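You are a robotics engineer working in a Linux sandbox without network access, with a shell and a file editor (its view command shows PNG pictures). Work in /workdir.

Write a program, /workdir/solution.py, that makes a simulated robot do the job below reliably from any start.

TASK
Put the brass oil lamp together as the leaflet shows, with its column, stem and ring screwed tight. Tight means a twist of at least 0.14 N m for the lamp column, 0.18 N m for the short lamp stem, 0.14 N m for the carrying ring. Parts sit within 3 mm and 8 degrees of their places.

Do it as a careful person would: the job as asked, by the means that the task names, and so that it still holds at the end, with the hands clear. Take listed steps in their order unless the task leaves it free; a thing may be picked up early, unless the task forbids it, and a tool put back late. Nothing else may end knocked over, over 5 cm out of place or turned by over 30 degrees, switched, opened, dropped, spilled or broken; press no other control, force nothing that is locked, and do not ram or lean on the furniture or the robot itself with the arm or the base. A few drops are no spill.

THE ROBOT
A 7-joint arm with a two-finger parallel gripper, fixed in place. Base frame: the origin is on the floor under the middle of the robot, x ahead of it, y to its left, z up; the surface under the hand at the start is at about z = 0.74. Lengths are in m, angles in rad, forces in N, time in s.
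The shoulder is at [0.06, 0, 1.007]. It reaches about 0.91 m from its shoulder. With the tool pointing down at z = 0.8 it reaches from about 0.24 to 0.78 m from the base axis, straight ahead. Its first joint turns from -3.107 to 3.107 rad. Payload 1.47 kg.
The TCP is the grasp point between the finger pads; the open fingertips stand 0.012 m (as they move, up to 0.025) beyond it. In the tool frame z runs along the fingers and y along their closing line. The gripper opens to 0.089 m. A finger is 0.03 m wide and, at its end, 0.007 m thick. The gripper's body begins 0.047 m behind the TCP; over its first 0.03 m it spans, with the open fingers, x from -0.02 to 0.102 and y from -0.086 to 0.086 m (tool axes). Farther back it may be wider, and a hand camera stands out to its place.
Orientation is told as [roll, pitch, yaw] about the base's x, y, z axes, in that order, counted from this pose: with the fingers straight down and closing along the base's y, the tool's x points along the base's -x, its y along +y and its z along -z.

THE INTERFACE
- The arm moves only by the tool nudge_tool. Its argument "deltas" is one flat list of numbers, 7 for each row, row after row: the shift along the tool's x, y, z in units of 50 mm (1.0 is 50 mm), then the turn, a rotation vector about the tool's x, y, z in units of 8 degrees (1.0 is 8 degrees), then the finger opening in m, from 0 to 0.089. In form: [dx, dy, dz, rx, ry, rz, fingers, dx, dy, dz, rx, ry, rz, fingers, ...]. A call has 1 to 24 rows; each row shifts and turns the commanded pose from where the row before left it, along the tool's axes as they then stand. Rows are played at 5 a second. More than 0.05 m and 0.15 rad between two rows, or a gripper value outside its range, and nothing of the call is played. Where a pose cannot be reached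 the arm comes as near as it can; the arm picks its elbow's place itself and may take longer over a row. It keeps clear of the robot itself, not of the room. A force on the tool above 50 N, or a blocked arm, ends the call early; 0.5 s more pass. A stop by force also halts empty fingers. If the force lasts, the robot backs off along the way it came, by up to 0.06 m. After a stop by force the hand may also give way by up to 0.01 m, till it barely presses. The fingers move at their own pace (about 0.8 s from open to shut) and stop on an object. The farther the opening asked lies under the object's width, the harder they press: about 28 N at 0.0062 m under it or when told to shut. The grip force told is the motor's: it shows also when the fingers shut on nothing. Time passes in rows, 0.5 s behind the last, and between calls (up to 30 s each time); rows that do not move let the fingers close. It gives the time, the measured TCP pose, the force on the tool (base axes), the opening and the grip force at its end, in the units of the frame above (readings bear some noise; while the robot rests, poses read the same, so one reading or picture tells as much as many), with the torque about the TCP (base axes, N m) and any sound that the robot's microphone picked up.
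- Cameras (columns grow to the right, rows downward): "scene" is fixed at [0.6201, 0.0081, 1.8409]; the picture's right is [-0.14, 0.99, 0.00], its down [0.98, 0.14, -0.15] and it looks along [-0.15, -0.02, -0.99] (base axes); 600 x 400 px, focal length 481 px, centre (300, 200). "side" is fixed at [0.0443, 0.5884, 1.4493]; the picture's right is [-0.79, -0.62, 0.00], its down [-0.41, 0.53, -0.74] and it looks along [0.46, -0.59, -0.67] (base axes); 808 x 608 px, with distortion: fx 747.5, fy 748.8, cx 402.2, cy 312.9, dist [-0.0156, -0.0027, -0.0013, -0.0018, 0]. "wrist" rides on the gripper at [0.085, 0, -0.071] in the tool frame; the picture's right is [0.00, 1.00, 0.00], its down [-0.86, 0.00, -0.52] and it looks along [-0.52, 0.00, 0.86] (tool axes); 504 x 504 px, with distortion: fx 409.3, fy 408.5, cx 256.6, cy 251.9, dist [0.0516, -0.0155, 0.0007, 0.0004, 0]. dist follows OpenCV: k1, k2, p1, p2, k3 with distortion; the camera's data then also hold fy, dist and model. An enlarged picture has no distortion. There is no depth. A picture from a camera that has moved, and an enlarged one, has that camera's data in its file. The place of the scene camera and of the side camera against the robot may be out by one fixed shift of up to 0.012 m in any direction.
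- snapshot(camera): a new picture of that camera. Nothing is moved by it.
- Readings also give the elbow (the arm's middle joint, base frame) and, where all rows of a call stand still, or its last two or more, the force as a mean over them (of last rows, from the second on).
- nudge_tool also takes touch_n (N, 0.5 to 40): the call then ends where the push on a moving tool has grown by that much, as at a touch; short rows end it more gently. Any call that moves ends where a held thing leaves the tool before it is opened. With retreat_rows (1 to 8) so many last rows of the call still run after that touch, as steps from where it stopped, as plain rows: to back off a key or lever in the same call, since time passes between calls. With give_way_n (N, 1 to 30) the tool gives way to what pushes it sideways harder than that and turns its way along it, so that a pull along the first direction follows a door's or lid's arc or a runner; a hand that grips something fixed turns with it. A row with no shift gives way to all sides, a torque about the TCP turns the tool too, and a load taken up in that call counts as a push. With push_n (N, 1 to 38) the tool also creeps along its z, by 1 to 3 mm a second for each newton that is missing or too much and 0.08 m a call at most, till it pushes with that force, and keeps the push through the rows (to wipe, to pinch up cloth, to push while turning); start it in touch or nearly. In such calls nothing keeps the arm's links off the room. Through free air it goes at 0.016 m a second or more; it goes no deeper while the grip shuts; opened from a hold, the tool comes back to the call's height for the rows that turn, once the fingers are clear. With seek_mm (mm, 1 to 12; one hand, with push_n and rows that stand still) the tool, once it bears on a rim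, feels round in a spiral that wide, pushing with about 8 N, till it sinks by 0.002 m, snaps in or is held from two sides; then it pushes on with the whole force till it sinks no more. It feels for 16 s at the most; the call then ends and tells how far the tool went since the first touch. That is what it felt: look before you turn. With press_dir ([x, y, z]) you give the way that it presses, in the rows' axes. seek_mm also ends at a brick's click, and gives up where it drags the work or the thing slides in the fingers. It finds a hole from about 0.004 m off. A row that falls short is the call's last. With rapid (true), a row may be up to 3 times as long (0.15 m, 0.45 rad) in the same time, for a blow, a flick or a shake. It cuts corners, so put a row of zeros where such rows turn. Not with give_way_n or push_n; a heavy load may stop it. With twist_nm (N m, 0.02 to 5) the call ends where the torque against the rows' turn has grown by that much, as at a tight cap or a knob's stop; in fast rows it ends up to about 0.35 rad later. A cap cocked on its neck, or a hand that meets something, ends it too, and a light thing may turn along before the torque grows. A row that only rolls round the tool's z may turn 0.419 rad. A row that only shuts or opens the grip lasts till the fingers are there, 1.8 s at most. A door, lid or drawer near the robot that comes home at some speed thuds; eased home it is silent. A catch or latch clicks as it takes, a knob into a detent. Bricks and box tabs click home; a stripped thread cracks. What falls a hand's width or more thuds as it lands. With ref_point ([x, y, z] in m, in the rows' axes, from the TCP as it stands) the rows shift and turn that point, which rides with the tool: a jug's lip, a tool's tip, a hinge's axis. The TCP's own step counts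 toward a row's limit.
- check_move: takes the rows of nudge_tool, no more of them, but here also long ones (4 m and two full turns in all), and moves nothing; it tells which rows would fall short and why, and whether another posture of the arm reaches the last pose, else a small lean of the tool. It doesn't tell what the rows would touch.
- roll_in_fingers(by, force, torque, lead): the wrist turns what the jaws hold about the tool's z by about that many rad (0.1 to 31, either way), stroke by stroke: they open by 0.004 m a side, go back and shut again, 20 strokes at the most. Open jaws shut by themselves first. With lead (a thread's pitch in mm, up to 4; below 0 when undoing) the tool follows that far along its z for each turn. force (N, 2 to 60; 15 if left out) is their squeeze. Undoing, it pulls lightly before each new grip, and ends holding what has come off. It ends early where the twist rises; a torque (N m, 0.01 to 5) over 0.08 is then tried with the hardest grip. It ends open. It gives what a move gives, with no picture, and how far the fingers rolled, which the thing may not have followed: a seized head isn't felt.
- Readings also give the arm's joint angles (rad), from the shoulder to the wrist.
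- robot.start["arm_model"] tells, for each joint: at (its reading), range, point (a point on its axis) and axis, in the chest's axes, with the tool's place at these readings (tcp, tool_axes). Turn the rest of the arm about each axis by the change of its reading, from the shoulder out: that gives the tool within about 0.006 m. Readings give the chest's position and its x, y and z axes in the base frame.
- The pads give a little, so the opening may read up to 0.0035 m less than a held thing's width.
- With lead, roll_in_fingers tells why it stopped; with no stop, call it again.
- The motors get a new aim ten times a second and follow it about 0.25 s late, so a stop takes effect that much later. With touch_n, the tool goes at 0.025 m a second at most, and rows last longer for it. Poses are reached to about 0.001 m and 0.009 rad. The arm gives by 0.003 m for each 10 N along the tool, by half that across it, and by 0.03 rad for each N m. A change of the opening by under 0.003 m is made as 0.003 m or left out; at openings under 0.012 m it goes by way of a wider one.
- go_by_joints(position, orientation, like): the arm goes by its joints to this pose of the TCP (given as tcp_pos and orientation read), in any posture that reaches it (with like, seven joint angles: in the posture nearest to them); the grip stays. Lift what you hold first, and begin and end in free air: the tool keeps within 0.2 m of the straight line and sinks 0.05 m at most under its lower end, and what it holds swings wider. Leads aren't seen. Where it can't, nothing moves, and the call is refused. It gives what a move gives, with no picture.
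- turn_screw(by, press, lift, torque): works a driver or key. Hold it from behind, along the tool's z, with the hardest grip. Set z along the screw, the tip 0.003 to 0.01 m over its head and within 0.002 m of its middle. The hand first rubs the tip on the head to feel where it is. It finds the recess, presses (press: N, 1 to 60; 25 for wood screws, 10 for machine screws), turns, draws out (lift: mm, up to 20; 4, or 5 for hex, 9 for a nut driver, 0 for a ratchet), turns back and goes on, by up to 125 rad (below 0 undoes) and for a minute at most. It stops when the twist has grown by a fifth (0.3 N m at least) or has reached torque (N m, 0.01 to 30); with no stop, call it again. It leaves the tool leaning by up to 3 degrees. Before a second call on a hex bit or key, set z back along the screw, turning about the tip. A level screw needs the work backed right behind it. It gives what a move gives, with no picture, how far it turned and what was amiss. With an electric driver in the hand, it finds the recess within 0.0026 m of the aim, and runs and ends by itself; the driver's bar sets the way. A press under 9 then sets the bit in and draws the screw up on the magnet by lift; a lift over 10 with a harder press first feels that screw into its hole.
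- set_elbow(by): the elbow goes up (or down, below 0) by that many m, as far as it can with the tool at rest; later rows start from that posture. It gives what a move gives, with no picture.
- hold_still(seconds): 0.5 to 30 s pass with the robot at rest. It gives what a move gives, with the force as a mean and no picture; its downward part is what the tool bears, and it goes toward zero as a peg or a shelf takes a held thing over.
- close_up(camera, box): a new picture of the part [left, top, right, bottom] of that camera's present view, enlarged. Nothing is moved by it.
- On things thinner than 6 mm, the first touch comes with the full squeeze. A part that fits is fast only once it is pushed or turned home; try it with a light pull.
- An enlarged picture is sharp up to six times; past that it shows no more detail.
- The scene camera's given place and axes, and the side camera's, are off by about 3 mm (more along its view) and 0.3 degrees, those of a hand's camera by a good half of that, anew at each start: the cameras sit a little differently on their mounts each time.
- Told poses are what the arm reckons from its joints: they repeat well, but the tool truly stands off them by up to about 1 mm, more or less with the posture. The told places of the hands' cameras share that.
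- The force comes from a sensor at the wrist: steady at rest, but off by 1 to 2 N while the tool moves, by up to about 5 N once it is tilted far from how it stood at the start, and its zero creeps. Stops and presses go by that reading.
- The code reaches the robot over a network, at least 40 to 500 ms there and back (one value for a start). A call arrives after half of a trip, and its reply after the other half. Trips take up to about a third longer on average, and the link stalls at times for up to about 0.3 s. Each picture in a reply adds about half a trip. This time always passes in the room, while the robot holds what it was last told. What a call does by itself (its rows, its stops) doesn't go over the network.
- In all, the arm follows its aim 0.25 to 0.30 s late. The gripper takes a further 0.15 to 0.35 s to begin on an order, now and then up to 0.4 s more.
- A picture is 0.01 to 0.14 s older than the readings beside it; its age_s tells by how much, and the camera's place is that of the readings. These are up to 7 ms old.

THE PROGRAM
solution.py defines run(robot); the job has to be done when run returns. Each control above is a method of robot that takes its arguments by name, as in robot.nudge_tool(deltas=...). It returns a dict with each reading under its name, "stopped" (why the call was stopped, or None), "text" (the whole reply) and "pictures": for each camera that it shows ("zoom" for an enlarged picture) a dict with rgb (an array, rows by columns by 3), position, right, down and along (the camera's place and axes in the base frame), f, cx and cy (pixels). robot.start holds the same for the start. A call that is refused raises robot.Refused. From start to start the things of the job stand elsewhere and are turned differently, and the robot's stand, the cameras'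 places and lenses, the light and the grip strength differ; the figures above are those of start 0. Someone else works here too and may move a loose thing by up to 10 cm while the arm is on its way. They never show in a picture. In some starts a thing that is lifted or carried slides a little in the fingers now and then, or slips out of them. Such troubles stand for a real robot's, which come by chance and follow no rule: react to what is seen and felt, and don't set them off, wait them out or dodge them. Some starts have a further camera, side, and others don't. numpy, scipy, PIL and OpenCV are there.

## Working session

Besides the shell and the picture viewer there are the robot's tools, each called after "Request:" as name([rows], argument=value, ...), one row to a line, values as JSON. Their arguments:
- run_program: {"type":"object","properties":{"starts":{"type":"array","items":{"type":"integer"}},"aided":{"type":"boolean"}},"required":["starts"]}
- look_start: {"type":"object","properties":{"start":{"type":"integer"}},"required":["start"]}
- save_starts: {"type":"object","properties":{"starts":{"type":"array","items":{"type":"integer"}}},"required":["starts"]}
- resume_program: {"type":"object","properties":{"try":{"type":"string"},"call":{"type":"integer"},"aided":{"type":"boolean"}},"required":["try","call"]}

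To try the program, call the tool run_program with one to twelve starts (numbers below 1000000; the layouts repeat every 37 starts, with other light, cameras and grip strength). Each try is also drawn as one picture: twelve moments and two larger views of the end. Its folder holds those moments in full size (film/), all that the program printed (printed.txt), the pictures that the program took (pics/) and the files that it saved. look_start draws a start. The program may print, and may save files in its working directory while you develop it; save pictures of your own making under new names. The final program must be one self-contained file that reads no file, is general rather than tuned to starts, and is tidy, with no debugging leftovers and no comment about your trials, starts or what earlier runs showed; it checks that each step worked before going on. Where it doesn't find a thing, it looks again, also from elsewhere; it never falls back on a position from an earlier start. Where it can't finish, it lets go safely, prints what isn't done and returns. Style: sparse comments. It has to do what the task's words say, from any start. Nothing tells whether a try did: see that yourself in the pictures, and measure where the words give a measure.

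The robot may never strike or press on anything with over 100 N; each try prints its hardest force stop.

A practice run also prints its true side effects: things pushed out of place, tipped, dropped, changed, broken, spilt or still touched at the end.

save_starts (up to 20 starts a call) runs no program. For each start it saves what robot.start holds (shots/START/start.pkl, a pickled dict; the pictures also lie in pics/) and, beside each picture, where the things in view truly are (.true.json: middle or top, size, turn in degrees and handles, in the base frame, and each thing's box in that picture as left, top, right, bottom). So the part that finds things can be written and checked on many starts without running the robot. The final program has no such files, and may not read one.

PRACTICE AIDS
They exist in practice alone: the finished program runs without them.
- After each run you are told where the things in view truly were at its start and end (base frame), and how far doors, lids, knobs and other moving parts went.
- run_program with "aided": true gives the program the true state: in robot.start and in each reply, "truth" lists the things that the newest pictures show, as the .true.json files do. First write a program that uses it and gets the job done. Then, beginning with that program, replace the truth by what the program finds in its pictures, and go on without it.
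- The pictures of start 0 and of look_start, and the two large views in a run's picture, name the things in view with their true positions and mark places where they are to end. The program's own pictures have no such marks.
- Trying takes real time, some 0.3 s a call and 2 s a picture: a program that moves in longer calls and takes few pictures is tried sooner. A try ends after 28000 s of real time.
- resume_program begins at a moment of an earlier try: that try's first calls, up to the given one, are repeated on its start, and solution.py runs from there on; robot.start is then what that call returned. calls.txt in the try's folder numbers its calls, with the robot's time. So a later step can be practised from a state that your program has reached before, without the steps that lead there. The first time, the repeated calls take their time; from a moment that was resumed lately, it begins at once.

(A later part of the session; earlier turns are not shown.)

```bash
cd /workdir && sed -n 1680,2181p solution.py
```

```text
            self.take(*self.locate(kind, ease))
        except Missing:
            self.presume(kind)
            raise

    def presume(self, kind):
        """Takes a missing part to have fallen into the seat last aimed at, till a look says otherwise."""
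        thing = Thing(kind, min(self.seats(kind), key=lambda seat: np.linalg.norm(seat.T[:3, 3] - self.aimed_at)).T)
        thing.fitted, self.misses = True, 1
        self.things.append(thing)

    def take(self, thing, pic):
        """Picks a thing up, or draws it into the open first; for one that could roll away that is the last resort."""
        arm, tried, spots = self.arm, self.tried, self.spots(thing)
        grasp = plan(arm, thing, self.seats(thing.kind), tried) or plan(arm, thing, spots, tried)
        if grasp is None:
            tried.append(shift(thing.centre))
            if self.failures(thing) > 5 * thing.rolls and len(tried) % 6 and (self.push(thing) or self.drag(thing)):
                return
            grasp = plan(arm, thing, spots, tried, thorough=True)
        if grasp is None:
            raise Setback(f'the {thing.kind} cannot be taken where it lies')
        tried.append(thing.T @ grasp.G)
        self.pick(thing, grasp, pic)

    def ways_out(self, thing):
        """Free ways over the table, the best first, that bring the thing toward the open and within easy reach.

        A thing that leans on a block could take it along, so it is drawn off the block, and only a short way.
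        """
        points, out = thing.points[::len(thing.shape.points) // 150 + 1], thing.centre - self.arm.chain.shoulder
        others = [t for t in self.things if t is not thing
                  and np.linalg.norm(t.centre - thing.centre) < t.shape.radius + thing.shape.radius + 0.3]
        steps, table = np.arange(0.015, 0.16, 0.015)[:, None], cKDTree(self.places)

        def room(ways):
            there = (points + ways[:, None]).reshape(-1, 3)
            depths = [t.shape.depth(apply(inverse(t.T), there)).reshape(len(ways), -1).max(1) for t in others]
            return np.column_stack([self.margins[table.query(thing.centre + ways)[1]] - 0.03, *np.negative(depths)])

        def overlap(way):
            return max([0] + [(t.shape.corners.max(0) - abs(apply(inverse(t.T), points + way)))[:, :2].min(1).max()
                              for t in others if t.shape.colour == 'wood'])

        def merits(ways):
            gaps, far = room(ways), np.linalg.norm((out + ways)[:, :2], axis=1)
            free = np.logical_and.accumulate((gaps >= least).all(1))
            return (np.minimum(gaps[:, 1:] - 0.045, 0).sum(1) - 0.4 * np.maximum(far - 0.55, 0))[free]

        def merit(way, there):
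            later = merits(way - 1.5 * steps[::2] * unit((out + way) * [1, 1, 0])).max(initial=-np.inf) - 0.015
            beyond = np.linalg.norm((out + way)[:2]) - max(np.linalg.norm(out[:2]), 0.72)
            across = thing.rolls * np.linalg.norm(np.cross(way, thing.T[:3, 2]))
            return max(there, later) - 1.5 * max(beyond, 0) - 8 * overlap(way) - across + 0.02 * np.linalg.norm(way)

        least, found = np.minimum(room(np.zeros((1, 3))), 3 * MM) - 0.7 * MM, []
        for ways in (steps[:3 if overlap(0) > 2 * MM else None] * level(a) for a in circle(48) + len(self.tried)):
            rated = [(merit(way, there), *way) for way, there in zip(ways, merits(ways))]
            found += [max(rated)] if rated else []
        return [np.array(way) for _, *way in sorted(found, reverse=True)]

    def push(self, thing):
        """Pushes a thing that rolls into the open, with the shut fingers behind it; gives whether there was a way."""
        if not thing.rolls:
            return False
        arm, obstacles, boxes = self.arm, self.arm.obstacles(thing), hand_boxes(0)

        def clear(hover, q):
            path = [shift(share * stroke - 0.04 * Z) @ hover for share in np.linspace(0, 1, 12)]
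            return all(obstacles.hand_gap(T, boxes) > 2.5 * MM for T in path) and arm.follows(q, path, obstacles)

        arm.fingers(0)
        for way in self.ways_out(thing):
            ahead, across = unit(way), np.cross(unit(way), Z)
            behind = thing.centre * [1, 1, 0] + (((thing.points - thing.centre) @ ahead).min() - 0.016) * ahead
            stroke = way + 8 * MM * ahead
            places = list(itertools.product((0, -6, 6, -11, 11), (0, -15, 15), (-1, 1)))
            goals = [frame(turn(tilt * DEG * ahead)[:3, :3] @ -Z, side * across, behind + aside * MM * across)
                     @ shift(-fingertip(0) * Z) for aside, tilt, side in places]
            goals = [shift((TABLE + 0.042 - apply(T, box_corners(boxes[:2]))[..., 2].min()) * Z) @ T for T in goals]
            try:
                arm.go_to_one(goals, [0.05 * abs(aside) + 0.05 * abs(tilt) for aside, tilt, _ in places], 0.012, clear)
            except Setback:
                continue
            if not self.sink(0.04):
                start = arm.T[:3, 3]
                arm.slide(stroke, step=0.004, touch_n=5)
                thing.T = shift(way * min(1, np.linalg.norm(arm.T[:3, 3] - start) / np.linalg.norm(stroke))) @ thing.T
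                arm.slide(-3 * MM * ahead, rest=0)
            arm.slide(0.04 * Z)
            return True
        return False

    def drag(self, thing):
        """Presses the shut fingertips on a thing and draws it into the open; gives whether there was a way."""
        arm, obstacles, boxes = self.arm, self.arm.obstacles(thing), hand_boxes(0)
        top = min(thing.points, key=lambda point: np.linalg.norm((point - thing.centre)[:2]) - point[2])
        goals = []
        for tilt, angle, roll in itertools.product((0, 20, 32, 44, 56), circle(18), circle(4)):
            T = frame(slanted(tilt * DEG, angle), level(angle + roll), top)
            tips = apply(T, box_corners(boxes[:2]).reshape(-1, 3))
            goals.append(shift(top + 0.03 * Z - tips[tips[:, 2] < tips[:, 2].min() + MM].mean(0)) @ T)

        def clear(hover, q):
            """On a long way the fingers must stay clear even if they slip off the thing, down to the table."""
            path = [shift(share * way - 0.03 * Z) @ hover for share in np.linspace(0, 1, 12)]
            slip = shift((TABLE - top[2]) * (np.linalg.norm(way) > 0.046) * Z)
            return arm.follows(q, path, obstacles) and all(
                obstacles.hand_gap(T, boxes[4:]) > 6 * MM and obstacles.hand_gap(slip @ T, boxes[:4]) > 0 for T in path)

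        arm.fingers(0)
        ways = self.ways_out(thing)
        for way in ways[:10] + [0.03 * unit(way) for way in ways[:4]]:
            try:
                arm.go_to_one(goals, 2 * lean(np.array(goals)), 0.015, clear)
            except Setback:
                continue
            if self.sink(0.046):
                arm.slide(way, step=0.008, push_n=5, press_dir=(-Z @ arm.T[:3, :3]).tolist())
                thing.T = shift(way) @ thing.T
            arm.slide(0.04 * Z)
            return True
        return False

    def pick(self, thing, grasp, pic):
        arm, self.grasp = self.arm, grasp
        arm.spread(grasp.opening)
        arm.go_near(grasp.q, thing.T @ grasp.G @ shift(-BACK_OFF * Z))
        if arm.opening != grasp.opening:
            arm.fingers(grasp.opening)
        before = thing.centre
        close = arm.picture(thing.centre, thing.shape.radius + 0.012)
        self.measure([pic, close], thing, 3 * MM)
        score = fit([close], [thing], [MM, MM, 0.3 * MM] + [0.004] * 3, self.things, 2 * MM)
        if score < 0.5 or np.linalg.norm(thing.centre - before) > 6 * MM:
            raise Setback(f'the {thing.kind} is not where it was')
        goal = thing.T @ grasp.G
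        lowest = apply(goal, box_corners(grasp.shut[:2]))[..., 2].min()
        goal = shift(max(0, TABLE + 1.0 * MM - lowest) * Z) @ goal
        arm.move(goal @ shift(-0.035 * Z), rest=0)
        if arm.move(goal, step=0.004, touch_n=7) and np.linalg.norm(arm.T[:3, 3] - goal[:3, 3]) > 2.5 * MM:
            self.let_go()
            raise Setback(f'the hand met something on its way to the {thing.kind}')
        if thing.flat:
            self.feel_for_table()
        arm.fingers(0)
        if not -4.5 * MM < arm.width - grasp.width < 2.5 * MM:
            self.let_go()
            raise Setback(f'the fingers missed the {thing.kind}')
        arm.hold = inverse(arm.T) @ thing.T
        arm.hold[1, 3] = inverse(grasp.G)[1, 3]
        arm.held, arm.held_width = thing, arm.width
        self.misses = 0
        if thing.kind == 'shade':
            self.emptied.append(thing.T[:3, 3])
        arm.slide((0.08 if thing.aloft else 0.04) * Z, step=0.01)
        self.check_hold()

    def feel_for_table(self):
        """Sets the fingertips so that they just brush the table when shut; they reach farther as they close."""
        arm = self.arm
        growth = (fingertip(self.grasp.width) - fingertip(arm.width)) * np.cos(lean(arm.T))
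        if self.sink(growth + 5 * MM):
            arm.slide((growth - 0.4 * MM) * Z)

    def check_hold(self):
        """Measures how the thing lies in the fingers; a plate held by its faces shows the camera too little."""
        arm, thing, grasp = self.arm, self.arm.held, self.grasp
        if grasp.width < 3 * MM:
            return
        pics, axes = [arm.picture(thing.centre, thing.shape.radius + 0.012)], arm.T[:3, :3]
        score, motion = self.trial(pics, [thing], [0.6 * MM, 0.3 * MM, 0.6 * MM, 0.006, 0.015, 0.006], 2 * MM, axes)
        pivot, bar = apply(arm.T, (grasp.pad[0], 0, fingertip(grasp.width) - grasp.pad[1])), score + 0.06
        for angle, drop in itertools.product((0, -12, 12, -25, 25, -40, 40), (0, 0.007)):
            if not score < 0.88:
                break
            guess = shift(-drop * Z) @ about(pivot, turn(angle * DEG * axes[:, 1]))
            slid = self.trial(pics, [thing], [4 * MM, 0.5 * MM, 4 * MM, 0.02, 0.15, 0.02], 5 * MM, axes, guess)
            if slid[0] > bar:
                score, motion = slid
                bar = score + 0.02
        thing.T = motion @ thing.T
        score = self.unwind(pics, thing, score, [MM] * 3 + [0.05] * 3, axes)
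        if score < 0.6:
            thing.T, self.misses = arm.T @ arm.hold, self.misses + 2
            raise Setback(f'the {thing.kind} is not seen in the fingers')
        arm.hold = inverse(arm.T) @ thing.T
        grasp.G = inverse(arm.hold)

    def let_go(self):
        arm = self.arm
        arm.held = None
        arm.fingers(self.grasp.opening)
        arm.slide(4 * MM * Z, rest=0)
        arm.move(arm.T @ shift(-BACK_OFF * Z), step=0.012)

    def spots(self, thing, rest=None):
        """Free places on the table, within easy reach, where the thing could rest."""
        places, margins = self.places, self.margins - thing.shape.radius
        room = self.arm.obstacles(thing).tree.query(places)[0] - thing.shape.radius
        if self.site is not None and thing.kind != 'foot':
            room = np.minimum(room, np.linalg.norm(places - self.site, axis=1) - 0.1 - thing.shape.radius)
        out = self.distance(places)
        prices = 25 * np.maximum(0.06 - room, 0) + 30 * np.maximum(0.06 - margins, 0) + 6 * np.maximum(out - 0.53, 0)
        prices += np.linalg.norm(places - thing.centre, axis=1)
        prices[(np.minimum(room, margins) < 0.012) | (out > (LAMP_REACH if thing.kind == 'foot' else 0.635))] = np.inf
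        rest, seats, chosen = resting(thing) if rest is None else rest, [], []
        for i in np.argsort(prices):
            if np.isfinite(prices[i]) and len(chosen) < 5 and all(np.linalg.norm(places[i] - p) > 0.06 for p in chosen):
                chosen.append(places[i])
                for angle in circle(12):
                    T = on_table(thing.kind, shift(places[i]) @ turn(angle * Z) @ rest)
                    seats.append(Seat(T, 0.0, 2 * MM, prices[i] + 1.0 * (1 + T[:3, 2] @ unit(places[i] * [1, 1, 0]))))
        return seats

    def placing(self, seats):
        return best_placing(self.arm, [(0, self.grasp)], seats, self.arm.obstacles(), least=MM)[2] if seats else None

    def put_down(self):
        """Sets the held thing down on the table."""
        arm, thing, grasp = self.arm, self.arm.held, self.grasp
        hanging = swung(arm.T[:3, 2], -Z) @ shift(-thing.centre) @ thing.T
        raised = [Seat(seat.above(0.01), 0.0, price=seat.price) for seat in self.spots(thing, hanging)]
        seat = self.placing(self.spots(thing)) or self.placing(raised)
        if seat is None:
            raise Setback(f'there is no place to put the {thing.kind} down')
        arm.go_near(seat.q, seat.above(STANDOFF) @ grasp.G)
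        arm.move(seat.above(8 * MM) @ grasp.G, step=0.012)
        arm.slide(-0.024 * Z, step=1.5 * MM, touch_n=4, rest=0)
        thing.T = on_table(thing.kind, shift(thing.centre) @ resting(thing))
        self.let_go()

    # ------------------------------------------------------------ fitting parts

    def seats(self, kind):
        if not self.lamp() or kind != self.to_do()[0]:
            return []
        foot = self.lamp('foot')[0].T
        if kind in STACK:
            height, entry = np.multiply(STACK[kind], MM)
            free = THREAD * (kind in SCREWED)
            across = heading(foot[:3, 3] - self.arm.chain.shoulder) + np.pi / 2
            return [Seat(shift(foot[:3, 3] + (height + free) * Z) @ turn(a * Z), entry - free,
                         price=(kind == 'font') * abs(wrap(a - across, np.pi))) for a in circle(24)]
        taken = [t.T[:2, 3] for t in self.lamp(kind)]
        empty = [T for T in self.sockets(kind) if all(np.linalg.norm(place - T[:2, 3]) > 0.02 for place in taken)]
        if kind == 'wick holder':
            return [Seat(T @ turn(a * Z), 12 * MM, 2 * MM) for T in empty for a in circle(18)]
        return [Seat(T @ turn(a * Z), 16.5 * MM) for T in empty for a in circle(2)]

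    def sockets(self, kind):
        """The places on the font of the wick holders, or of the shades."""
        places, height = (CUPS, 24 * MM) if kind == 'wick holder' else (SLOTS, 19.7 * MM)
        return [self.lamp('font')[0].T @ T @ shift(height * Z) for T in places]

    def deliver(self):
        arm, thing = self.arm, self.arm.held
        seat = self.placing(self.seats(thing.kind)) if self.misses < 4 else None
        if seat is None:
            return self.put_down()
        self.misses, self.aimed_at = self.misses + 1, seat.T[:3, 3]
        self.aim(seat)
        if not self.insert(seat):
            arm.slide((seat.entry + HOVER - self.height_over(seat)) * Z, step=0.005)
            raise Setback(f'the {thing.kind} does not go in')
        self.lamp_moved = thing.kind in SCREWED and np.linalg.norm((thing.T - seat.T)[:2, 3]) > 3 * MM
        thing.T, thing.fitted, self.misses, self.inspected = seat.T, True, 0, False
        if thing.kind == 'shade' and self.grasp.width > 3 * MM:
            self.stand_up(thing)
        self.let_go()

    def stand_up(self, shade):
        """A shade may tip against the wall of its slot as the fingers open; they then take it and set it upright."""
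        arm, start, axis = self.arm, self.arm.T, shade.T[:3, 0]

        def tipped(angle):
            return about(apply(shade.T, 4 * MM * Z), turn(angle * axis))

        arm.held = None
        for again in range(4):
            arm.fingers(self.grasp.opening)
            pic = arm.picture(shade.centre, 0.06)
            pic.cluttered = True
            fits = [self.trial([pic], [shade], [MM] * 3 + [0.03] * 3, 3 * MM, guess=tipped(angle))
                    for angle in (0, -3 * DEG, 3 * DEG)]
            score, motion = max(fits, key=lambda result: np.nan_to_num(result[0]))
            tilt = rotvec(motion) @ axis
            if not (score > 0.8 and 1.7 * DEG < abs(tilt) < 7 * DEG):
                return
            if again:
                arm.move(start, step=0.003)
            arm.fingers(0)
            arm.move(tipped(-tilt) @ arm.T, step=0.002, touch_n=5)

    def aim(self, seat):
        """Brings the held part over its seat, measuring both on the way."""
        arm, grasp, kind = self.arm, self.grasp, self.arm.held.kind
        arm.go_near(seat.q, seat.above(seat.entry + STANDOFF) @ grasp.G)
        planned, pics = grasp.G, []
        for height, radius in ((STANDOFF, 0.075), (HOVER, 0.06)):
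            if pics:
                arm.move(seat.above(seat.entry + height) @ grasp.G, step=0.012)
            pics.append(arm.picture(seat.above(seat.entry)[:3, 3], radius))
            self.check_hold()
            if (np.linalg.norm(rotvec(inverse(planned) @ grasp.G)) > 4 * DEG
                    or np.linalg.norm(planned[:3, 3] - grasp.G[:3, 3]) > 3 * MM):
                self.misses -= 0.5
                raise Setback(f'the {kind} has shifted in the fingers')
        parts = self.lamp() if kind in STACK else self.lamp('font')
        slack = [2 * MM, 2 * MM, 0.4 * MM] + ([FIXED] * 3 if kind in STACK else [0.004, 0.004, 0.03])
        score, motion = self.trial(pics, parts, slack, 3 * MM)
        if score < 0.45:
            self.lamp_moved = True
            arm.slide(STANDOFF * Z)
            raise Setback('the lamp is not where it was')
        if np.isfinite(score):
            seat.T = motion @ seat.T

    def height_over(self, seat):
        return self.arm.held.T[2, 3] - seat.T[2, 3]

    def sink(self, by):
        """Lowers the hand by so much at most; gives whether it met something."""
        far = by > 0.02
        return bool(self.arm.slide(-by * Z, step=(2.5 if far else 1.2) * MM, touch_n=6 if far else 4, rest=0))

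    def insert(self, seat):
        """Gives whether the held part went into its seat.

        Feeling round on a beak would drag the lamp along, so there a part that catches is lifted and tried beside.
        """
        central = self.arm.held.kind in STACK
        for offset in PROBES[:1 if central else None]:
            for _ in range(2):
                self.arm.move(seat.above(seat.entry + 2.5 * MM) @ shift(offset) @ self.grasp.G, step=0.005)
            if self.lower(seat, seeks=3 * central):
                return self.height_over(seat) > -2.7 * MM
        return False

    def lower(self, seat, seeks):
        """Lowers the held part, feeling round at most so often where it catches; gives whether it got down."""
        arm = self.arm
        slack = (4.5 if arm.held.kind in SCREWED else 2.5) * MM
        for way in (min(seat.entry + 4.5 * MM, 0.015), None, None, None, None):
            caught = self.sink(way or self.height_over(seat) + 3.5 * MM)
            height = self.height_over(seat)
            if caught and height > seat.fall + slack:
                if not seeks:
                    break
                seeks -= 1
                arm.play([np.zeros(6)] * 2, push_n=8, seek_mm=3, press_dir=(-Z @ arm.T[:3, :3]).tolist())
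                if self.height_over(seat) > height - 1.5 * MM:
                    break
            if self.height_over(seat) <= seat.fall + (slack if caught else MM):
                return True
        return False

    # ------------------------------------------------------------ screwing

    def twist(self, thing, angle, rest=0, **options):
        """Turns the gripped part along its thread; gives whether a rising torque stopped that."""
        arm, start, n = self.arm, self.arm.T, int(angle / 0.35) + 1
        row = np.array([0, 0, PITCH / (2 * np.pi), 0, 0, 1]) * angle / n
        stopped = arm.play([row] * n + [np.zeros(6)] * rest, **options)
        turned = wrap(rotvec(inverse(start) @ arm.T)[2] - angle / 2) + angle / 2
        left = thing.T[2, 3] - self.proper_place(thing)[2, 3]
        thing.T = shift(-min(turned * PITCH / (2 * np.pi), left) * Z) @ thing.T @ turn(-turned * Z)
        return 'torque' in (stopped or '')

    def tighten(self, thing, zero):
        """Turns on in small steps, reading the twist at rest. Pressing down keeps the foot still.

        The twist passes through the threads below, which a stroke may have slackened, so it has to do for them too.
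        """
        arm, twists, tight = self.arm, [], False
        needed = 1.35 * max(SCREWED[part.kind][0] for part in self.lamp(*SCREWED))
        arm.slide(-2 * MM * Z)
        while not tight and len(twists) < 26 and arm.q[6] < 2.85:
            self.twist(thing, 0.04, rest=2)
            twists.append(arm.reply['wrist_torque'][2] - zero)
            tight = twists[-1] >= 1.25 * needed or (len(twists) > 2 and min(twists[-3:]) >= needed)
        arm.slide(2 * MM * Z)
        if tight:
            print(f'The {thing.kind} is tight at {twists[-1]:.2f} N m.')
        return tight

    def screw(self, thing):
        """Turns a part home from above, stroke by stroke, and tightens it."""
        arm = self.arm
        _, width, tips = SCREWED[thing.kind]
        width, flat = width * MM, thing.kind == 'ring'
        clear, rise = 0.058 if flat else width + 0.012, 0.07 if thing.kind == 'column' else 0.045

        def grip(across, higher=0.0):
            return frame(-Z, across, thing.T[:3, 3] + (tips * MM + fingertip(width) + higher) * Z)

        yaw = heading(thing.T[:3, 3] - arm.chain.shoulder) + (0.4 if flat else 2.7)
        if flat:
            yaw -= (yaw - heading(thing.T[:3, 0])) % np.pi
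        self.misses += 1
        arm.fingers(clear)
        arm.go_to_one([grip(level(yaw), rise)], [0], margin=0.004)
        try:
            arm.move(grip(level(yaw), 0.008), step=0.015)
            if arm.move(grip(level(yaw)), step=0.002, touch_n=5) and arm.T[2, 3] > grip(X, 2.5 * MM)[2, 3]:
                raise Setback(f'the {thing.kind} stands too high to be screwed')
            snug = False
            for _ in range(16 if flat else 10):
                zero = arm.reply['wrist_torque'][2]
                arm.fingers(0)
                if not -4.5 * MM < arm.width - width < 3 * MM:
                    raise Setback(f'the fingers missed the {thing.kind}')
                if snug:
                    thing.tight, snug = self.tighten(thing, zero), False
                    if thing.tight:
                        return
                else:
                    snug = self.twist(thing, 2.8 - arm.q[6], twist_nm=0.1)
                arm.fingers(clear)
                back = np.pi * (arm.q[6] > 0.35) if flat else max(arm.q[6] - 1.5, 0) if snug else arm.q[6] + 2.8
                n = int(back / 0.41) + 1
                arm.play([np.array([0, 0, -3 * MM, 0, 0, 0])] + [np.array([0, 0, 0, 0, 0, -back / n])] * n)
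                arm.move(grip(arm.T[:3, 0]), rest=2 * snug)
            raise Setback(f'the {thing.kind} does not get tight')
        finally:
            arm.fingers(clear)
            arm.slide(rise * Z)

    # ------------------------------------------------------------ checking

    def proper_place(self, thing):
        """Where a fitted part belongs, turned as it is."""
        if thing.kind not in STACK:
            ways = [T[:3, 3] - thing.T[:3, 3] for T in self.sockets(thing.kind)]
            return shift(min(ways, key=np.linalg.norm)) @ thing.T
        place = self.lamp('foot')[0].T[:3, 3] + STACK[thing.kind][0] * MM * Z
        return shift(place) @ turn(heading(thing.T[:3, 0]) * Z)

    def sits_right(self, pic, thing):
        guess = self.proper_place(thing) @ inverse(thing.T)
        spin = FIXED if thing.kind in ROUND else 0.1
        play, tilt = (0.4 * MM, 0.01) if thing.kind in STACK else (1.5 * MM, 0.04)
        score, motion = self.trial([pic], [thing], [play, play, 4 * MM, tilt, tilt, spin], guess=guess)
        off = (motion @ thing.T)[:3, 3] - (guess @ thing.T)[:3, 3]
        leans = thing.kind == 'shade' and lean(motion @ thing.T @ DOWN) > 2.4 * DEG
        return score > 0.7 and np.linalg.norm(off) < 3 * MM and not leans

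    def side_look(self, thing, angles, distance=0.25, margin=0.02):
        arm = self.arm
        arm.look(thing.centre, distance, [slanted(45 * DEG, angle) for angle in angles], self.in_sight(thing))
        pics = [arm.picture(), arm.picture(thing.centre, thing.shape.radius + margin)]
        self.track_lamp(pics)
        pics[1].cluttered = True
        return pics[1]

    def confirm(self, thing):
        """Looks whether a part sits in its place; one that does not is screwed on, taken off or sought."""
        pics, angles = [], circle(12)
        for _ in range(2):
            pics.append(self.side_look(thing, angles))
            if self.sits_right(pics[-1], thing) and (thing.tight or thing.kind not in SCREWED):
                thing.T, thing.checked = self.proper_place(thing), True
                return
            angles = heading(pics[-1].C[:3, 2]) + np.array([-1.5, 1.5])
        thing.T, slack = self.proper_place(thing), [4 * MM, 4 * MM, 6 * MM, 0.15, 0.15, 0.15]
        fits = [self.trial(pics, [thing], slack, 7 * MM, guess=shift(height * Z))
                for height in np.arange(0, 0.07 if thing.kind == 'font' else 0.035, 0.007)]
        score, motion = max(fits, key=lambda result: np.nan_to_num(result[0]))
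        self.misses = 0
        if not score > 0.78:
            self.things.remove(thing)
        elif thing.kind in SCREWED and (motion @ thing.T)[2, 3] < thing.T[2, 3] + THREAD + 3 * MM:
            thing.T, thing.tight = shift(max((motion @ thing.T - thing.T)[2, 3], 0) * Z) @ thing.T, False
        else:
            thing.T, thing.fitted = motion @ thing.T, False
        raise Setback(f'the {thing.kind} does not sit in its place')

    def inspect(self):
        """Looks the lamp over from two sides; a part that is not seen in its place has to be confirmed anew."""
        stem, doubtful = self.lamp('stem')[0], self.lamp('ring', 'wick holder', 'shade')
        for side in (-1, 1):
            pic = self.side_look(stem, [heading(stem.centre) + 0.8 * side], 0.33, 0.11)
            doubtful = [thing for thing in doubtful if not self.sits_right(pic, thing)]
        for thing in doubtful:
            thing.checked = False
        self.inspected = True


def resting(thing):
    """The thing's nearest way of resting on a bare table, round the origin."""
    axis = thing.T[:3, 2]
    stands = thing.kind not in LYING or (axis[2] > 0.7 and thing.kind != 'ring')
    tilt = 0 if stands else LYING[thing.kind] * DEG
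    return swung(axis, -slanted(tilt, heading(-axis))) @ shift(-thing.centre) @ thing.T


def run(robot):
    job = Job(robot)
    reason = job.work()
    if reason:
        job.give_up()
        print(f'Not done: {", ".join(job.to_do()) or "the last look"}; {reason}.')
```

View /workdir/view/a.png

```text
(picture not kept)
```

Request:
run_program(starts=[435,436,437,438,439,440,441,442,443,444,445,446], aided=false)

```text
start 435: the program ran to its end; ended at 789 s after 579 calls; force stops 0; side effects: none; picture: runs/095_start435/film.png
truly, at the start (base frame, m): lamp foot middle [0.516, 0.209, 0.762], turned -50.0 degrees; four-beaked oil font middle [0.369, 0.292, 0.758], turned 46.0 degrees; wick holder middle [0.431, 0.375, 0.758], turned -98.0 degrees; wick holder middle [0.545, 0.372, 0.758], turned 93.0 degrees; wick holder middle [0.479, 0.672, 0.758], turned 85.0 degrees; wick holder middle [0.596, 0.286, 0.758], turned 152.0 degrees; font lid middle [0.185, 0.347, 0.75], turned -148.0 degrees; lamp shade middle [0.564, -0.001, 0.793], turned -48.0 degrees; lamp shade middle [0.625, -0.067, 0.793], turned -48.0 degrees; lamp column middle [0.802, 0.158, 0.756], turned 141.0 degrees; short lamp stem middle [0.635, 0.379, 0.753], turned -169.0 degrees; carrying ring middle [0.677, 0.163, 0.748], turned -103.0 degrees; wick block middle [0.396, 0.509, 0.749], turned -45.0 degrees
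truly, at the end (base frame, m): lamp foot middle [0.515, 0.208, 0.762], turned -51.0 degrees; four-beaked oil font middle [0.515, 0.209, 0.85], turned 126.0 degrees; wick holder middle [0.503, 0.131, 0.875], turned -131.0 degrees; wick holder middle [0.593, 0.197, 0.875], turned 79.0 degrees; wick holder middle [0.438, 0.22, 0.875], turned 73.0 degrees; wick holder middle [0.527, 0.286, 0.875], turned 157.0 degrees; font lid middle [0.515, 0.209, 0.876], turned 160.0 degrees; lamp shade middle [0.476, 0.262, 0.9], turned 36.0 degrees; lamp shade middle [0.555, 0.156, 0.9], turned -144.0 degrees; lamp column middle [0.515, 0.208, 0.835], turned 99.0 degrees; short lamp stem middle [0.515, 0.208, 0.917], turned -87.0 degrees; carrying ring middle [0.515, 0.208, 0.969], turned -160.0 degrees; shade block middle [0.595, -0.034, 0.751], turned -48.0 degrees
The column is tight at 0.23 N m.
The stem is tight at 0.29 N m.
The ring is tight at 0.32 N m.

start 436: the program ran to its end; ended at 941 s after 562 calls; force stops 0; side effects: none; picture: runs/095_start436/film.png
truly, at the start (base frame, m): lamp foot middle [0.499, 0.203, 0.762], turned -12.0 degrees; four-beaked oil font middle [0.343, 0.425, 0.758], turned -43.0 degrees; wick holder middle [0.494, 0.49, 0.758], turned -45.0 degrees; wick holder middle [0.403, 0.306, 0.758], turned 94.0 degrees; wick holder middle [0.459, 0.383, 0.758], turned 64.0 degrees; wick holder middle [0.515, 0.684, 0.758], turned -90.0 degrees; font lid middle [0.127, 0.513, 0.75], turned -32.0 degrees; lamp shade middle [0.654, 0.094, 0.793], turned -42.0 degrees; lamp shade middle [0.721, 0.033, 0.793], turned -42.0 degrees; lamp column middle [0.611, 0.42, 0.756], turned 125.0 degrees; short lamp stem middle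 [0.674, 0.391, 0.754], turned 159.0 degrees; carrying ring middle [0.61, -0.018, 0.748], turned 1.0 degrees; shade block middle [0.688, 0.063, 0.751], turned -42.0 degrees
truly, at the end (base frame, m): lamp foot middle [0.5, 0.201, 0.762], turned -14.0 degrees; four-beaked oil font middle [0.5, 0.201, 0.85], turned -71.0 degrees; wick holder middle [0.534, 0.27, 0.875], turned -56.0 degrees; wick holder middle [0.429, 0.235, 0.875], turned 122.0 degrees; wick holder middle [0.57, 0.166, 0.875], turned 33.0 degrees; wick holder middle [0.465, 0.131, 0.875], turned 38.0 degrees; font lid middle [0.5, 0.201, 0.876], turned -106.0 degrees; lamp shade middle [0.479, 0.263, 0.9], turned 19.0 degrees; lamp shade middle [0.521, 0.138, 0.9], turned -161.0 degrees; lamp column middle [0.5, 0.201, 0.835], turned -55.0 degrees; short lamp stem middle [0.5, 0.201, 0.917], turned -92.0 degrees; carrying ring middle [0.5, 0.201, 0.969], turned 19.0 degrees; shade block middle [0.687, 0.063, 0.751], turned -42.0 degrees
The column is tight at 0.22 N m.
The stem is tight at 0.32 N m.
The ring is tight at 0.31 N m.

start 437: the program ran to its end; ended at 1028 s after 639 calls; force stops 0; side effects: none; picture: runs/095_start437/film.png
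truly, at the start (base frame, m): lamp foot middle [0.63, 0.282, 0.762], turned 54.0 degrees; four-beaked oil font middle [0.49, 0.075, 0.758], turned -121.0 degrees; wick holder middle [0.539, 0.371, 0.758], turned -130.0 degrees; wick holder middle [0.49, 0.307, 0.758], turned 25.0 degrees; wick holder middle [0.439, 0.268, 0.758], turned -148.0 degrees; wick holder middle [0.516, 0.526, 0.758], turned 107.0 degrees; font lid middle [0.266, 0.388, 0.75], turned 125.0 degrees; lamp shade middle [0.637, -0.015, 0.793], turned -25.0 degrees; lamp shade middle [0.718, -0.054, 0.793], turned -25.0 degrees; lamp column middle [0.881, 0.16, 0.76], turned -16.0 degrees; short lamp stem middle [0.927, 0.052, 0.765], turned -106.0 degrees; carrying ring middle [0.766, 0.127, 0.752], turned -147.0 degrees; wick block middle [0.396, 0.509, 0.749], turned -45.0 degrees
truly, at the end (base frame, m): lamp foot middle [0.608, 0.243, 0.762], turned 54.0 degrees; four-beaked oil font middle [0.608, 0.244, 0.85], turned 157.0 degrees; wick holder middle [0.638, 0.172, 0.875], turned -153.0 degrees; wick holder middle [0.579, 0.315, 0.875], turned 23.0 degrees; wick holder middle [0.536, 0.214, 0.875], turned -152.0 degrees; wick holder middle [0.681, 0.273, 0.875], turned 123.0 degrees; font lid middle [0.608, 0.243, 0.876], turned 74.0 degrees; lamp shade middle [0.669, 0.218, 0.9], turned 67.0 degrees; lamp shade middle [0.547, 0.269, 0.9], turned -113.0 degrees; lamp column middle [0.608, 0.243, 0.835], turned -44.0 degrees; short lamp stem middle [0.608, 0.243, 0.917], turned 73.0 degrees; carrying ring middle [0.608, 0.243, 0.969], turned 169.0 degrees; shade block middle [0.677, -0.034, 0.751], turned -25.0 degrees
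The column is tight at 0.22 N m.
Setback: the font slipped out of the fingers.
The stem is tight at 0.29 N m.
The ring is tight at 0.36 N m.

start 438: the program ran to its end; ended at 832 s after 599 calls; force stops 0; side effects: none; picture: runs/095_start438/film.png
truly, at the start (base frame, m): lamp foot middle [0.514, 0.467, 0.762], turned -51.0 degrees; four-beaked oil font middle [0.282, 0.506, 0.758], turned -44.0 degrees; wick holder middle [0.52, 0.702, 0.758], turned -158.0 degrees; wick holder middle [0.437, 0.547, 0.758], turned -28.0 degrees; wick holder middle [0.421, 0.592, 0.758], turned 51.0 degrees; wick holder middle [0.13, 0.43, 0.758], turned -43.0 degrees; font lid middle [0.134, 0.604, 0.75], turned 70.0 degrees; lamp shade middle [0.479, 0.127, 0.793], turned -46.0 degrees; lamp shade middle [0.542, 0.062, 0.793], turned -46.0 degrees; lamp column middle [0.638, 0.228, 0.755], turned -89.0 degrees; short lamp stem middle [0.601, 0.087, 0.753], turned 152.0 degrees; carrying ring middle [0.437, 0.237, 0.748], turned -102.0 degrees; wick block middle [0.325, 0.651, 0.749], turned -45.0 degrees
truly, at the end (base frame, m): lamp foot middle [0.469, 0.398, 0.762], turned -52.0 degrees; four-beaked oil font middle [0.469, 0.398, 0.85], turned -141.0 degrees; wick holder middle [0.461, 0.32, 0.875], turned 62.0 degrees; wick holder middle [0.478, 0.475, 0.875], turned -49.0 degrees; wick holder middle [0.547, 0.389, 0.875], turned 29.0 degrees; wick holder middle [0.391, 0.407, 0.875], turned -104.0 degrees; font lid middle [0.469, 0.398, 0.876], turned 47.0 degrees; lamp shade middle [0.52, 0.44, 0.9], turned 129.0 degrees; lamp shade middle [0.417, 0.357, 0.9], turned -51.0 degrees; lamp column middle [0.469, 0.398, 0.835],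 turned -30.0 degrees; short lamp stem middle [0.469, 0.398, 0.917], turned 138.0 degrees; carrying ring middle [0.469, 0.398, 0.969], turned -161.0 degrees; shade block middle [0.51, 0.094, 0.751], turned -46.0 degrees; peg board middle [0.723, 0.248, 0.751], turned -38.0 degrees
The column is tight at 0.25 N m.
Setback: the fingers missed the lid.
The stem is tight at 0.34 N m.
The ring is tight at 0.32 N m.

start 439: the program ran to its end; ended at 756 s after 559 calls; force stops 0; side effects: none; picture: runs/095_start439/film.png
truly, at the start (base frame, m): lamp foot middle [0.498, 0.007, 0.762], turned 99.0 degrees; four-beaked oil font middle [0.299, 0.208, 0.758], turned -109.0 degrees; wick holder middle [0.453, 0.277, 0.758], turned 54.0 degrees; wick holder middle [0.623, 0.287, 0.758], turned 8.0 degrees; wick holder middle [0.437, 0.317, 0.758], turned -115.0 degrees; wick holder middle [0.537, 0.162, 0.758], turned 33.0 degrees; font lid middle [0.33, 0.43, 0.75], turned -142.0 degrees; lamp shade middle [0.387, -0.17, 0.793], turned -67.0 degrees; lamp shade middle [0.421, -0.253, 0.793], turned -67.0 degrees; lamp column middle [0.632, -0.25, 0.756], turned 21.0 degrees; short lamp stem middle [0.295, -0.103, 0.753], turned -112.0 degrees; carrying ring middle [0.603, -0.309, 0.748], turned 4.0 degrees; wick block middle [0.54, 0.33, 0.749], turned -90.0 degrees
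truly, at the end (base frame, m): lamp foot middle [0.549, -0.053, 0.762], turned 98.0 degrees; four-beaked oil font middle [0.55, -0.053, 0.85], turned 68.0 degrees; wick holder middle [0.519, 0.02, 0.875], turned 22.0 degrees; wick holder middle [0.622, -0.022, 0.875], turned -65.0 degrees; wick holder middle [0.477, -0.082, 0.875], turned -148.0 degrees; wick holder middle [0.58, -0.124, 0.875], turned -60.0 degrees; font lid middle [0.55, -0.053, 0.876], turned 151.0 degrees; lamp shade middle [0.575, 0.008, 0.9], turned -22.0 degrees; lamp shade middle [0.525, -0.114, 0.9], turned 158.0 degrees; lamp column middle [0.549, -0.053, 0.835], turned 49.0 degrees; short lamp stem middle [0.549, -0.053, 0.917], turned -132.0 degrees; carrying ring middle [0.549, -0.053, 0.969], turned 177.0 degrees; shade block middle [0.404, -0.211, 0.751], turned -67.0 degrees; peg board middle [0.51, -0.25, 0.751], turned -90.0 degrees
Setback: the foot was not seen from all round.
The column is tight at 0.24 N m.
The stem is tight at 0.31 N m.
The ring is tight at 0.32 N m.

start 440: the program ran to its end; ended at 925 s after 609 calls; force stops 0; side effects: none; picture: runs/095_start440/film.png
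truly, at the start (base frame, m): lamp foot middle [0.635, 0.289, 0.762], turned 139.0 degrees; four-beaked oil font middle [0.131, 0.446, 0.758], turned 10.0 degrees; wick holder middle [0.48, 0.54, 0.758], turned -154.0 degrees; wick holder middle [0.391, 0.28, 0.758], turned 130.0 degrees; wick holder middle [0.399, 0.384, 0.758], turned -143.0 degrees; wick holder middle [0.428, 0.255, 0.758], turned -175.0 degrees; font lid middle [0.2, 0.626, 0.75], turned 115.0 degrees; lamp shade middle [0.664, 0.082, 0.793], turned -64.0 degrees; lamp shade middle [0.704, 0.001, 0.793], turned -64.0 degrees; lamp column middle [0.857, 0.153, 0.756], turned 29.0 degrees; short lamp stem middle [0.799, 0.21, 0.753], turned 29.0 degrees; carrying ring middle [0.492, 0.045, 0.748], turned -156.0 degrees; wick block middle [0.361, 0.545, 0.749], turned -45.0 degrees
truly, at the end (base frame, m): lamp foot middle [0.567, 0.293, 0.762], turned 139.0 degrees; four-beaked oil font middle [0.567, 0.293, 0.85], turned 85.0 degrees; wick holder middle [0.627, 0.343, 0.875], turned -150.0 degrees; wick holder middle [0.508, 0.242, 0.875], turned 135.0 degrees; wick holder middle [0.618, 0.233, 0.875], turned -177.0 degrees; wick holder middle [0.517, 0.352, 0.875], turned 170.0 degrees; font lid middle [0.568, 0.292, 0.876], turned 75.0 degrees; lamp shade middle [0.573, 0.359, 0.9], turned -4.0 degrees; lamp shade middle [0.561, 0.227, 0.9], turned -5.0 degrees; lamp column middle [0.567, 0.293, 0.835], turned -68.0 degrees; short lamp stem middle [0.567, 0.293, 0.917], turned -128.0 degrees; carrying ring middle [0.567, 0.293, 0.969], turned -170.0 degrees; shade block middle [0.683, 0.041, 0.751], turned -64.0 degrees; peg board middle [0.75, 0.113, 0.751], turned -45.0 degrees
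The column is tight at 0.24 N m.
The stem is tight at 0.30 N m.
The ring is tight at 0.32 N m.

start 441: the program ran to its end; ended at 1081 s after 685 calls; force stops 0; side effects: none; picture: runs/095_start441/film.png
truly, at the start (base frame, m): lamp foot middle [0.581, 0.374, 0.762], turned -132.0 degrees; four-beaked oil font middle [0.279, 0.408, 0.758], turned -112.0 degrees; wick holder middle [0.462, 0.615, 0.758], turned 140.0 degrees; wick holder middle [0.286, 0.683, 0.758], turned 45.0 degrees; wick holder middle [0.494, 0.513, 0.758], turned 94.0 degrees; wick holder middle [0.407, 0.357, 0.758], turned 175.0 degrees; font lid middle [0.171, 0.56, 0.75], turned 60.0 degrees; lamp shade middle [0.525, 0.038, 0.793], turned -44.0 degrees; lamp shade middle [0.59, -0.024, 0.793], turned -44.0 degrees; lamp column middle [0.446, 0.276, 0.756], turned -70.0 degrees; short lamp stem middle [0.732, -0.001, 0.753], turned -142.0 degrees; carrying ring middle [0.827, 0.151, 0.748], turned 90.0 degrees; wick block middle [0.361, 0.545, 0.749], turned -45.0 degrees
truly, at the end (base frame, m): lamp foot middle [0.519, 0.185, 0.762], turned -132.0 degrees; four-beaked oil font middle [0.519, 0.184, 0.85], turned -67.0 degrees; wick holder middle [0.491, 0.112, 0.875], turned 164.0 degrees; wick holder middle [0.592, 0.156, 0.875], turned -143.0 degrees; wick holder middle [0.548, 0.257, 0.875], turned 67.0 degrees; wick holder middle [0.447, 0.214, 0.875], turned 148.0 degrees; font lid middle [0.518, 0.185, 0.876], turned 0.0 degrees; lamp shade middle [0.494, 0.245, 0.9], turned 23.0 degrees; lamp shade middle [0.545, 0.123, 0.9], turned -156.0 degrees; lamp column middle [0.519, 0.185, 0.835], turned 104.0 degrees; short lamp stem middle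 [0.519, 0.185, 0.917], turned 49.0 degrees; carrying ring middle [0.519, 0.185, 0.969], turned 40.0 degrees; shade block middle [0.557, 0.007, 0.751], turned -44.0 degrees; peg board middle [0.71, 0.087, 0.751], turned -36.0 degrees
Setback: the column slipped out of the fingers.
The column is tight at 0.24 N m.
The stem is tight at 0.33 N m.
Setback: the ring slipped out of the fingers.
Setback: a pose is out of reach.
Setback: the fingers missed the ring.
Setback: a pose is out of reach.
The ring is tight at 0.32 N m.

start 442: the program ran to its end; ended at 884 s after 573 calls; force stops 0; side effects: none; picture: runs/095_start442/film.png
truly, at the start (base frame, m): lamp foot middle [0.575, 0.248, 0.762], turned 129.0 degrees; four-beaked oil font middle [0.28, 0.338, 0.758], turned 6.0 degrees; wick holder middle [0.448, 0.609, 0.758], turned -83.0 degrees; wick holder middle [0.411, 0.289, 0.758], turned -74.0 degrees; wick holder middle [0.422, 0.404, 0.758], turned 59.0 degrees; wick holder middle [0.141, 0.401, 0.758], turned 62.0 degrees; font lid middle [0.226, 0.576, 0.75], turned 40.0 degrees; lamp shade middle [0.648, 0.052, 0.793], turned -50.0 degrees; lamp shade middle [0.706, -0.017, 0.793], turned -50.0 degrees; lamp column middle [0.8, 0.192, 0.756], turned 16.0 degrees; short lamp stem middle [0.684, 0.324, 0.754], turned 18.0 degrees; carrying ring middle [0.512, 0.155, 0.748], turned 164.0 degrees; wick block middle [0.396, 0.509, 0.749], turned -45.0 degrees
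truly, at the end (base frame, m): lamp foot middle [0.575, 0.248, 0.762], turned 129.0 degrees; four-beaked oil font middle [0.576, 0.248, 0.85], turned -158.0 degrees; wick holder middle [0.647, 0.218, 0.875], turned -84.0 degrees; wick holder middle [0.504, 0.279, 0.875], turned -113.0 degrees; wick holder middle [0.606, 0.321, 0.875], turned 41.0 degrees; wick holder middle [0.545, 0.176, 0.875], turned 3.0 degrees; font lid middle [0.576, 0.248, 0.876], turned -13.0 degrees; lamp shade middle [0.637, 0.273, 0.9], turned -68.0 degrees; lamp shade middle [0.515, 0.224, 0.9], turned 112.0 degrees; lamp column middle [0.575, 0.248, 0.835], turned -65.0 degrees; short lamp stem middle [0.575, 0.248, 0.917], turned -72.0 degrees; carrying ring middle [0.575, 0.248, 0.969], turned 170.0 degrees; shade block middle [0.677, 0.018, 0.751], turned -50.0 degrees
The column is tight at 0.23 N m.
The stem is tight at 0.36 N m.
The ring is tight at 0.35 N m.

start 443: the program ran to its end; ended at 924 s after 562 calls; force stops 0; side effects: none; picture: runs/095_start443/film.png
truly, at the start (base frame, m): lamp foot middle [0.549, 0.011, 0.762], turned -171.0 degrees; four-beaked oil font middle [0.399, 0.256, 0.758], turned 175.0 degrees; wick holder middle [0.489, 0.374, 0.758], turned -47.0 degrees; wick holder middle [0.522, 0.441, 0.758], turned 76.0 degrees; wick holder middle [0.514, 0.302, 0.758], turned 50.0 degrees; wick holder middle [0.662, 0.386, 0.758], turned 20.0 degrees; font lid middle [0.413, 0.457, 0.75], turned 5.0 degrees; lamp shade middle [0.31, -0.081, 0.793], turned -74.0 degrees; lamp shade middle [0.334, -0.168, 0.793], turned -74.0 degrees; lamp column middle [0.599, -0.405, 0.756], turned -43.0 degrees; short lamp stem middle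 [0.311, -0.006, 0.753], turned -107.0 degrees; carrying ring middle [0.703, -0.024, 0.748], turned -130.0 degrees; shade block middle [0.322, -0.125, 0.751], turned -74.0 degrees; peg board middle [0.54, -0.242, 0.751], turned -93.0 degrees; leaflet middle [0.815, 0.129, 0.873], turned -78.0 degrees
truly, at the end (base frame, m): lamp foot middle [0.548, 0.011, 0.762], turned -172.0 degrees; four-beaked oil font middle [0.549, 0.011, 0.85], turned 82.0 degrees; wick holder middle [0.611, 0.058, 0.875], turned -83.0 degrees; wick holder middle [0.596, -0.051, 0.875], turned 16.0 degrees; wick holder middle [0.502, 0.074, 0.875], turned 30.0 degrees; wick holder middle [0.487, -0.036, 0.875], turned -2.0 degrees; font lid middle [0.548, 0.01, 0.876], turned -49.0 degrees; lamp shade middle [0.558, 0.077, 0.9], turned -8.0 degrees; lamp shade middle [0.54, -0.054, 0.9], turned 172.0 degrees; lamp column middle [0.548, 0.011, 0.835], turned -32.0 degrees; short lamp stem middle [0.548, 0.011, 0.917], turned 61.0 degrees; carrying ring middle [0.548, 0.011, 0.969], turned -176.0 degrees; peg board middle [0.54, -0.242, 0.751], turned -93.0 degrees; shade block middle [0.322, -0.125, 0.751], turned -75.0 degrees
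The column is tight at 0.23 N m.
The stem is tight at 0.32 N m.
The ring is tight at 0.32 N m.
Setback: the wick holder slipped out of the fingers.

start 444: the program ran to its end; ended at 788 s after 545 calls; force stops 0; side effects: none; picture: runs/095_start444/film.png
truly, at the start (base frame, m): lamp foot middle [0.471, -0.073, 0.762], turned -82.0 degrees; four-beaked oil font middle [0.404, 0.13, 0.758], turned 153.0 degrees; wick holder middle [0.425, 0.27, 0.758], turned -57.0 degrees; wick holder middle [0.636, -0.009, 0.758], turned 161.0 degrees; wick holder middle [0.62, 0.044, 0.758], turned 42.0 degrees; wick holder middle [0.595, -0.015, 0.758], turned -99.0 degrees; font lid middle [0.452, 0.348, 0.75], turned -162.0 degrees; lamp shade middle [0.455, -0.234, 0.793], turned -62.0 degrees; lamp shade middle [0.497, -0.313, 0.793], turned -62.0 degrees; lamp column middle [0.629, -0.176, 0.755], turned 49.0 degrees; short lamp stem middle [0.588, -0.454, 0.754], turned -133.0 degrees; carrying ring middle [0.342, -0.364, 0.748], turned 68.0 degrees; wick block middle [0.59, 0.23, 0.749], turned -90.0 degrees; shade block middle [0.476, -0.273, 0.751], turned -62.0 degrees; leaflet middle [0.849, 0.042, 0.873], turned -91.0 degrees
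truly, at the end (base frame, m): lamp foot middle [0.471, -0.072, 0.762], turned -82.0 degrees; four-beaked oil font middle [0.472, -0.072, 0.85], turned 66.0 degrees; wick holder middle [0.544, -0.043, 0.875], turned -91.0 degrees; wick holder middle [0.399, -0.1, 0.875], turned 128.0 degrees; wick holder middle [0.443, 0.001, 0.875], turned 28.0 degrees; wick holder middle [0.501, -0.145, 0.875], turned -111.0 degrees; font lid middle [0.472, -0.072, 0.876], turned 150.0 degrees; lamp shade middle [0.498, -0.012, 0.9], turned -24.0 degrees; lamp shade middle [0.445, -0.133, 0.9], turned 156.0 degrees; lamp column middle [0.471, -0.072, 0.835], turned 30.0 degrees; short lamp stem middle [0.471, -0.072, 0.917], turned -105.0 degrees; carrying ring middle [0.471, -0.072, 0.969], turned 163.0 degrees; shade block middle [0.476, -0.273, 0.751], turned -62.0 degrees
The column is tight at 0.23 N m.
The stem is tight at 0.30 N m.
The ring is tight at 0.37 N m.

start 445: the program ran to its end; ended at 926 s after 587 calls; force stops 0; side effects: none; picture: runs/095_start445/film.png
truly, at the start (base frame, m): lamp foot middle [0.474, -0.226, 0.762], turned -145.0 degrees; four-beaked oil font middle [0.306, -0.029, 0.758], turned 178.0 degrees; wick holder middle [0.587, -0.083, 0.758], turned 164.0 degrees; wick holder middle [0.464, -0.07, 0.758], turned -159.0 degrees; wick holder middle [0.438, 0.337, 0.758], turned 20.0 degrees; wick holder middle [0.742, 0.181, 0.758], turned -61.0 degrees; font lid middle [0.378, 0.122, 0.75], turned -19.0 degrees; lamp shade middle [0.276, -0.304, 0.793], turned -76.0 degrees; lamp shade middle [0.297, -0.391, 0.793], turned -76.0 degrees; lamp column middle [0.496, -0.393, 0.757], turned -137.0 degrees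; short lamp stem middle [0.553, -0.571, 0.765], turned 96.0 degrees; carrying ring middle [0.589, -0.402, 0.755], turned 76.0 degrees; leaflet middle [0.733, -0.111, 0.873], turned -90.0 degrees; wick block middle [0.54, 0.13, 0.749], turned -90.0 degrees; shade block middle [0.286, -0.347, 0.751], turned -76.0 degrees
truly, at the end (base frame, m): lamp foot middle [0.474, -0.225, 0.762], turned -145.0 degrees; four-beaked oil font middle [0.474, -0.225, 0.85], turned -122.0 degrees; wick holder middle [0.493, -0.302, 0.875], turned 163.0 degrees; wick holder middle [0.456, -0.15, 0.875], turned -162.0 degrees; wick holder middle [0.551, -0.207, 0.875], turned 2.0 degrees; wick holder middle [0.398, -0.243, 0.875], turned -124.0 degrees; font lid middle [0.474, -0.226, 0.876], turned -81.0 degrees; lamp shade middle [0.44, -0.282, 0.9], turned -32.0 degrees; lamp shade middle [0.509, -0.169, 0.9], turned 148.0 degrees; lamp column middle [0.474, -0.225, 0.835], turned -75.0 degrees; short lamp stem middle [0.474, -0.225, 0.917], turned -92.0 degrees; carrying ring middle [0.474, -0.225, 0.969], turned -17.0 degrees; shade block middle [0.286, -0.346, 0.751], turned -76.0 degrees; peg board middle [0.542, -0.475, 0.751], turned -92.0 degrees
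The column is tight at 0.24 N m.
Setback: the hand met something on its way to the font.
The stem is tight at 0.29 N m.
The ring is tight at 0.45 N m.
Setback: the shade has shifted in the fingers.

start 446: the program ran to its end; ended at 1104 s after 658 calls; force stops 0; side effects: none; picture: runs/095_start446/film.png
truly, at the start (base frame, m): lamp foot middle [0.528, -0.218, 0.762], turned 170.0 degrees; four-beaked oil font middle [0.435, -0.006, 0.758], turned -17.0 degrees; wick holder middle [0.475, 0.21, 0.758], turned 90.0 degrees; wick holder middle [0.691, -0.019, 0.758], turned 145.0 degrees; wick holder middle [0.492, 0.126, 0.758], turned 173.0 degrees; wick holder middle [0.374, -0.186, 0.758], turned 1.0 degrees; font lid middle [0.544, 0.323, 0.75], turned -71.0 degrees; lamp shade middle [0.325, -0.294, 0.793], turned -54.0 degrees; lamp shade middle [0.378, -0.367, 0.793], turned -54.0 degrees; lamp column middle [0.707, -0.223, 0.755], turned 132.0 degrees; short lamp stem middle [0.38, -0.26, 0.754], turned 58.0 degrees; carrying ring middle [0.694, -0.167, 0.748], turned -165.0 degrees; shade block middle [0.351, -0.33, 0.751], turned -54.0 degrees; peg board middle [0.56, -0.45, 0.751], turned -90.0 degrees
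truly, at the end (base frame, m): lamp foot middle [0.528, -0.219, 0.762], turned 170.0 degrees; four-beaked oil font middle [0.529, -0.219, 0.85], turned -175.0 degrees; wick holder middle [0.479, -0.278, 0.875], turned 36.0 degrees; wick holder middle [0.578, -0.158, 0.875], turned 130.0 degrees; wick holder middle [0.589, -0.268, 0.875], turned -80.0 degrees; wick holder middle [0.469, -0.168, 0.875], turned -13.0 degrees; font lid middle [0.528, -0.219, 0.876], turned -138.0 degrees; lamp shade middle [0.463, -0.225, 0.9], turned -85.0 degrees; lamp shade middle [0.595, -0.212, 0.9], turned 95.0 degrees; lamp column middle [0.528, -0.219, 0.835], turned -120.0 degrees; short lamp stem middle [0.528, -0.219, 0.917], turned 45.0 degrees; carrying ring middle [0.528, -0.219, 0.969], turned 158.0 degrees; shade block middle [0.351, -0.33, 0.751], turned -54.0 degrees; peg board middle [0.56, -0.45, 0.751], turned -90.0 degrees
The column is tight at 0.22 N m.
The stem is tight at 0.28 N m.
Setback: the ring slipped out of the fingers.
The ring is tight at 0.34 N m.
Setback: the wick holder slipped out of the fingers.
Setback: the wick holder cannot be taken where it lies.
```

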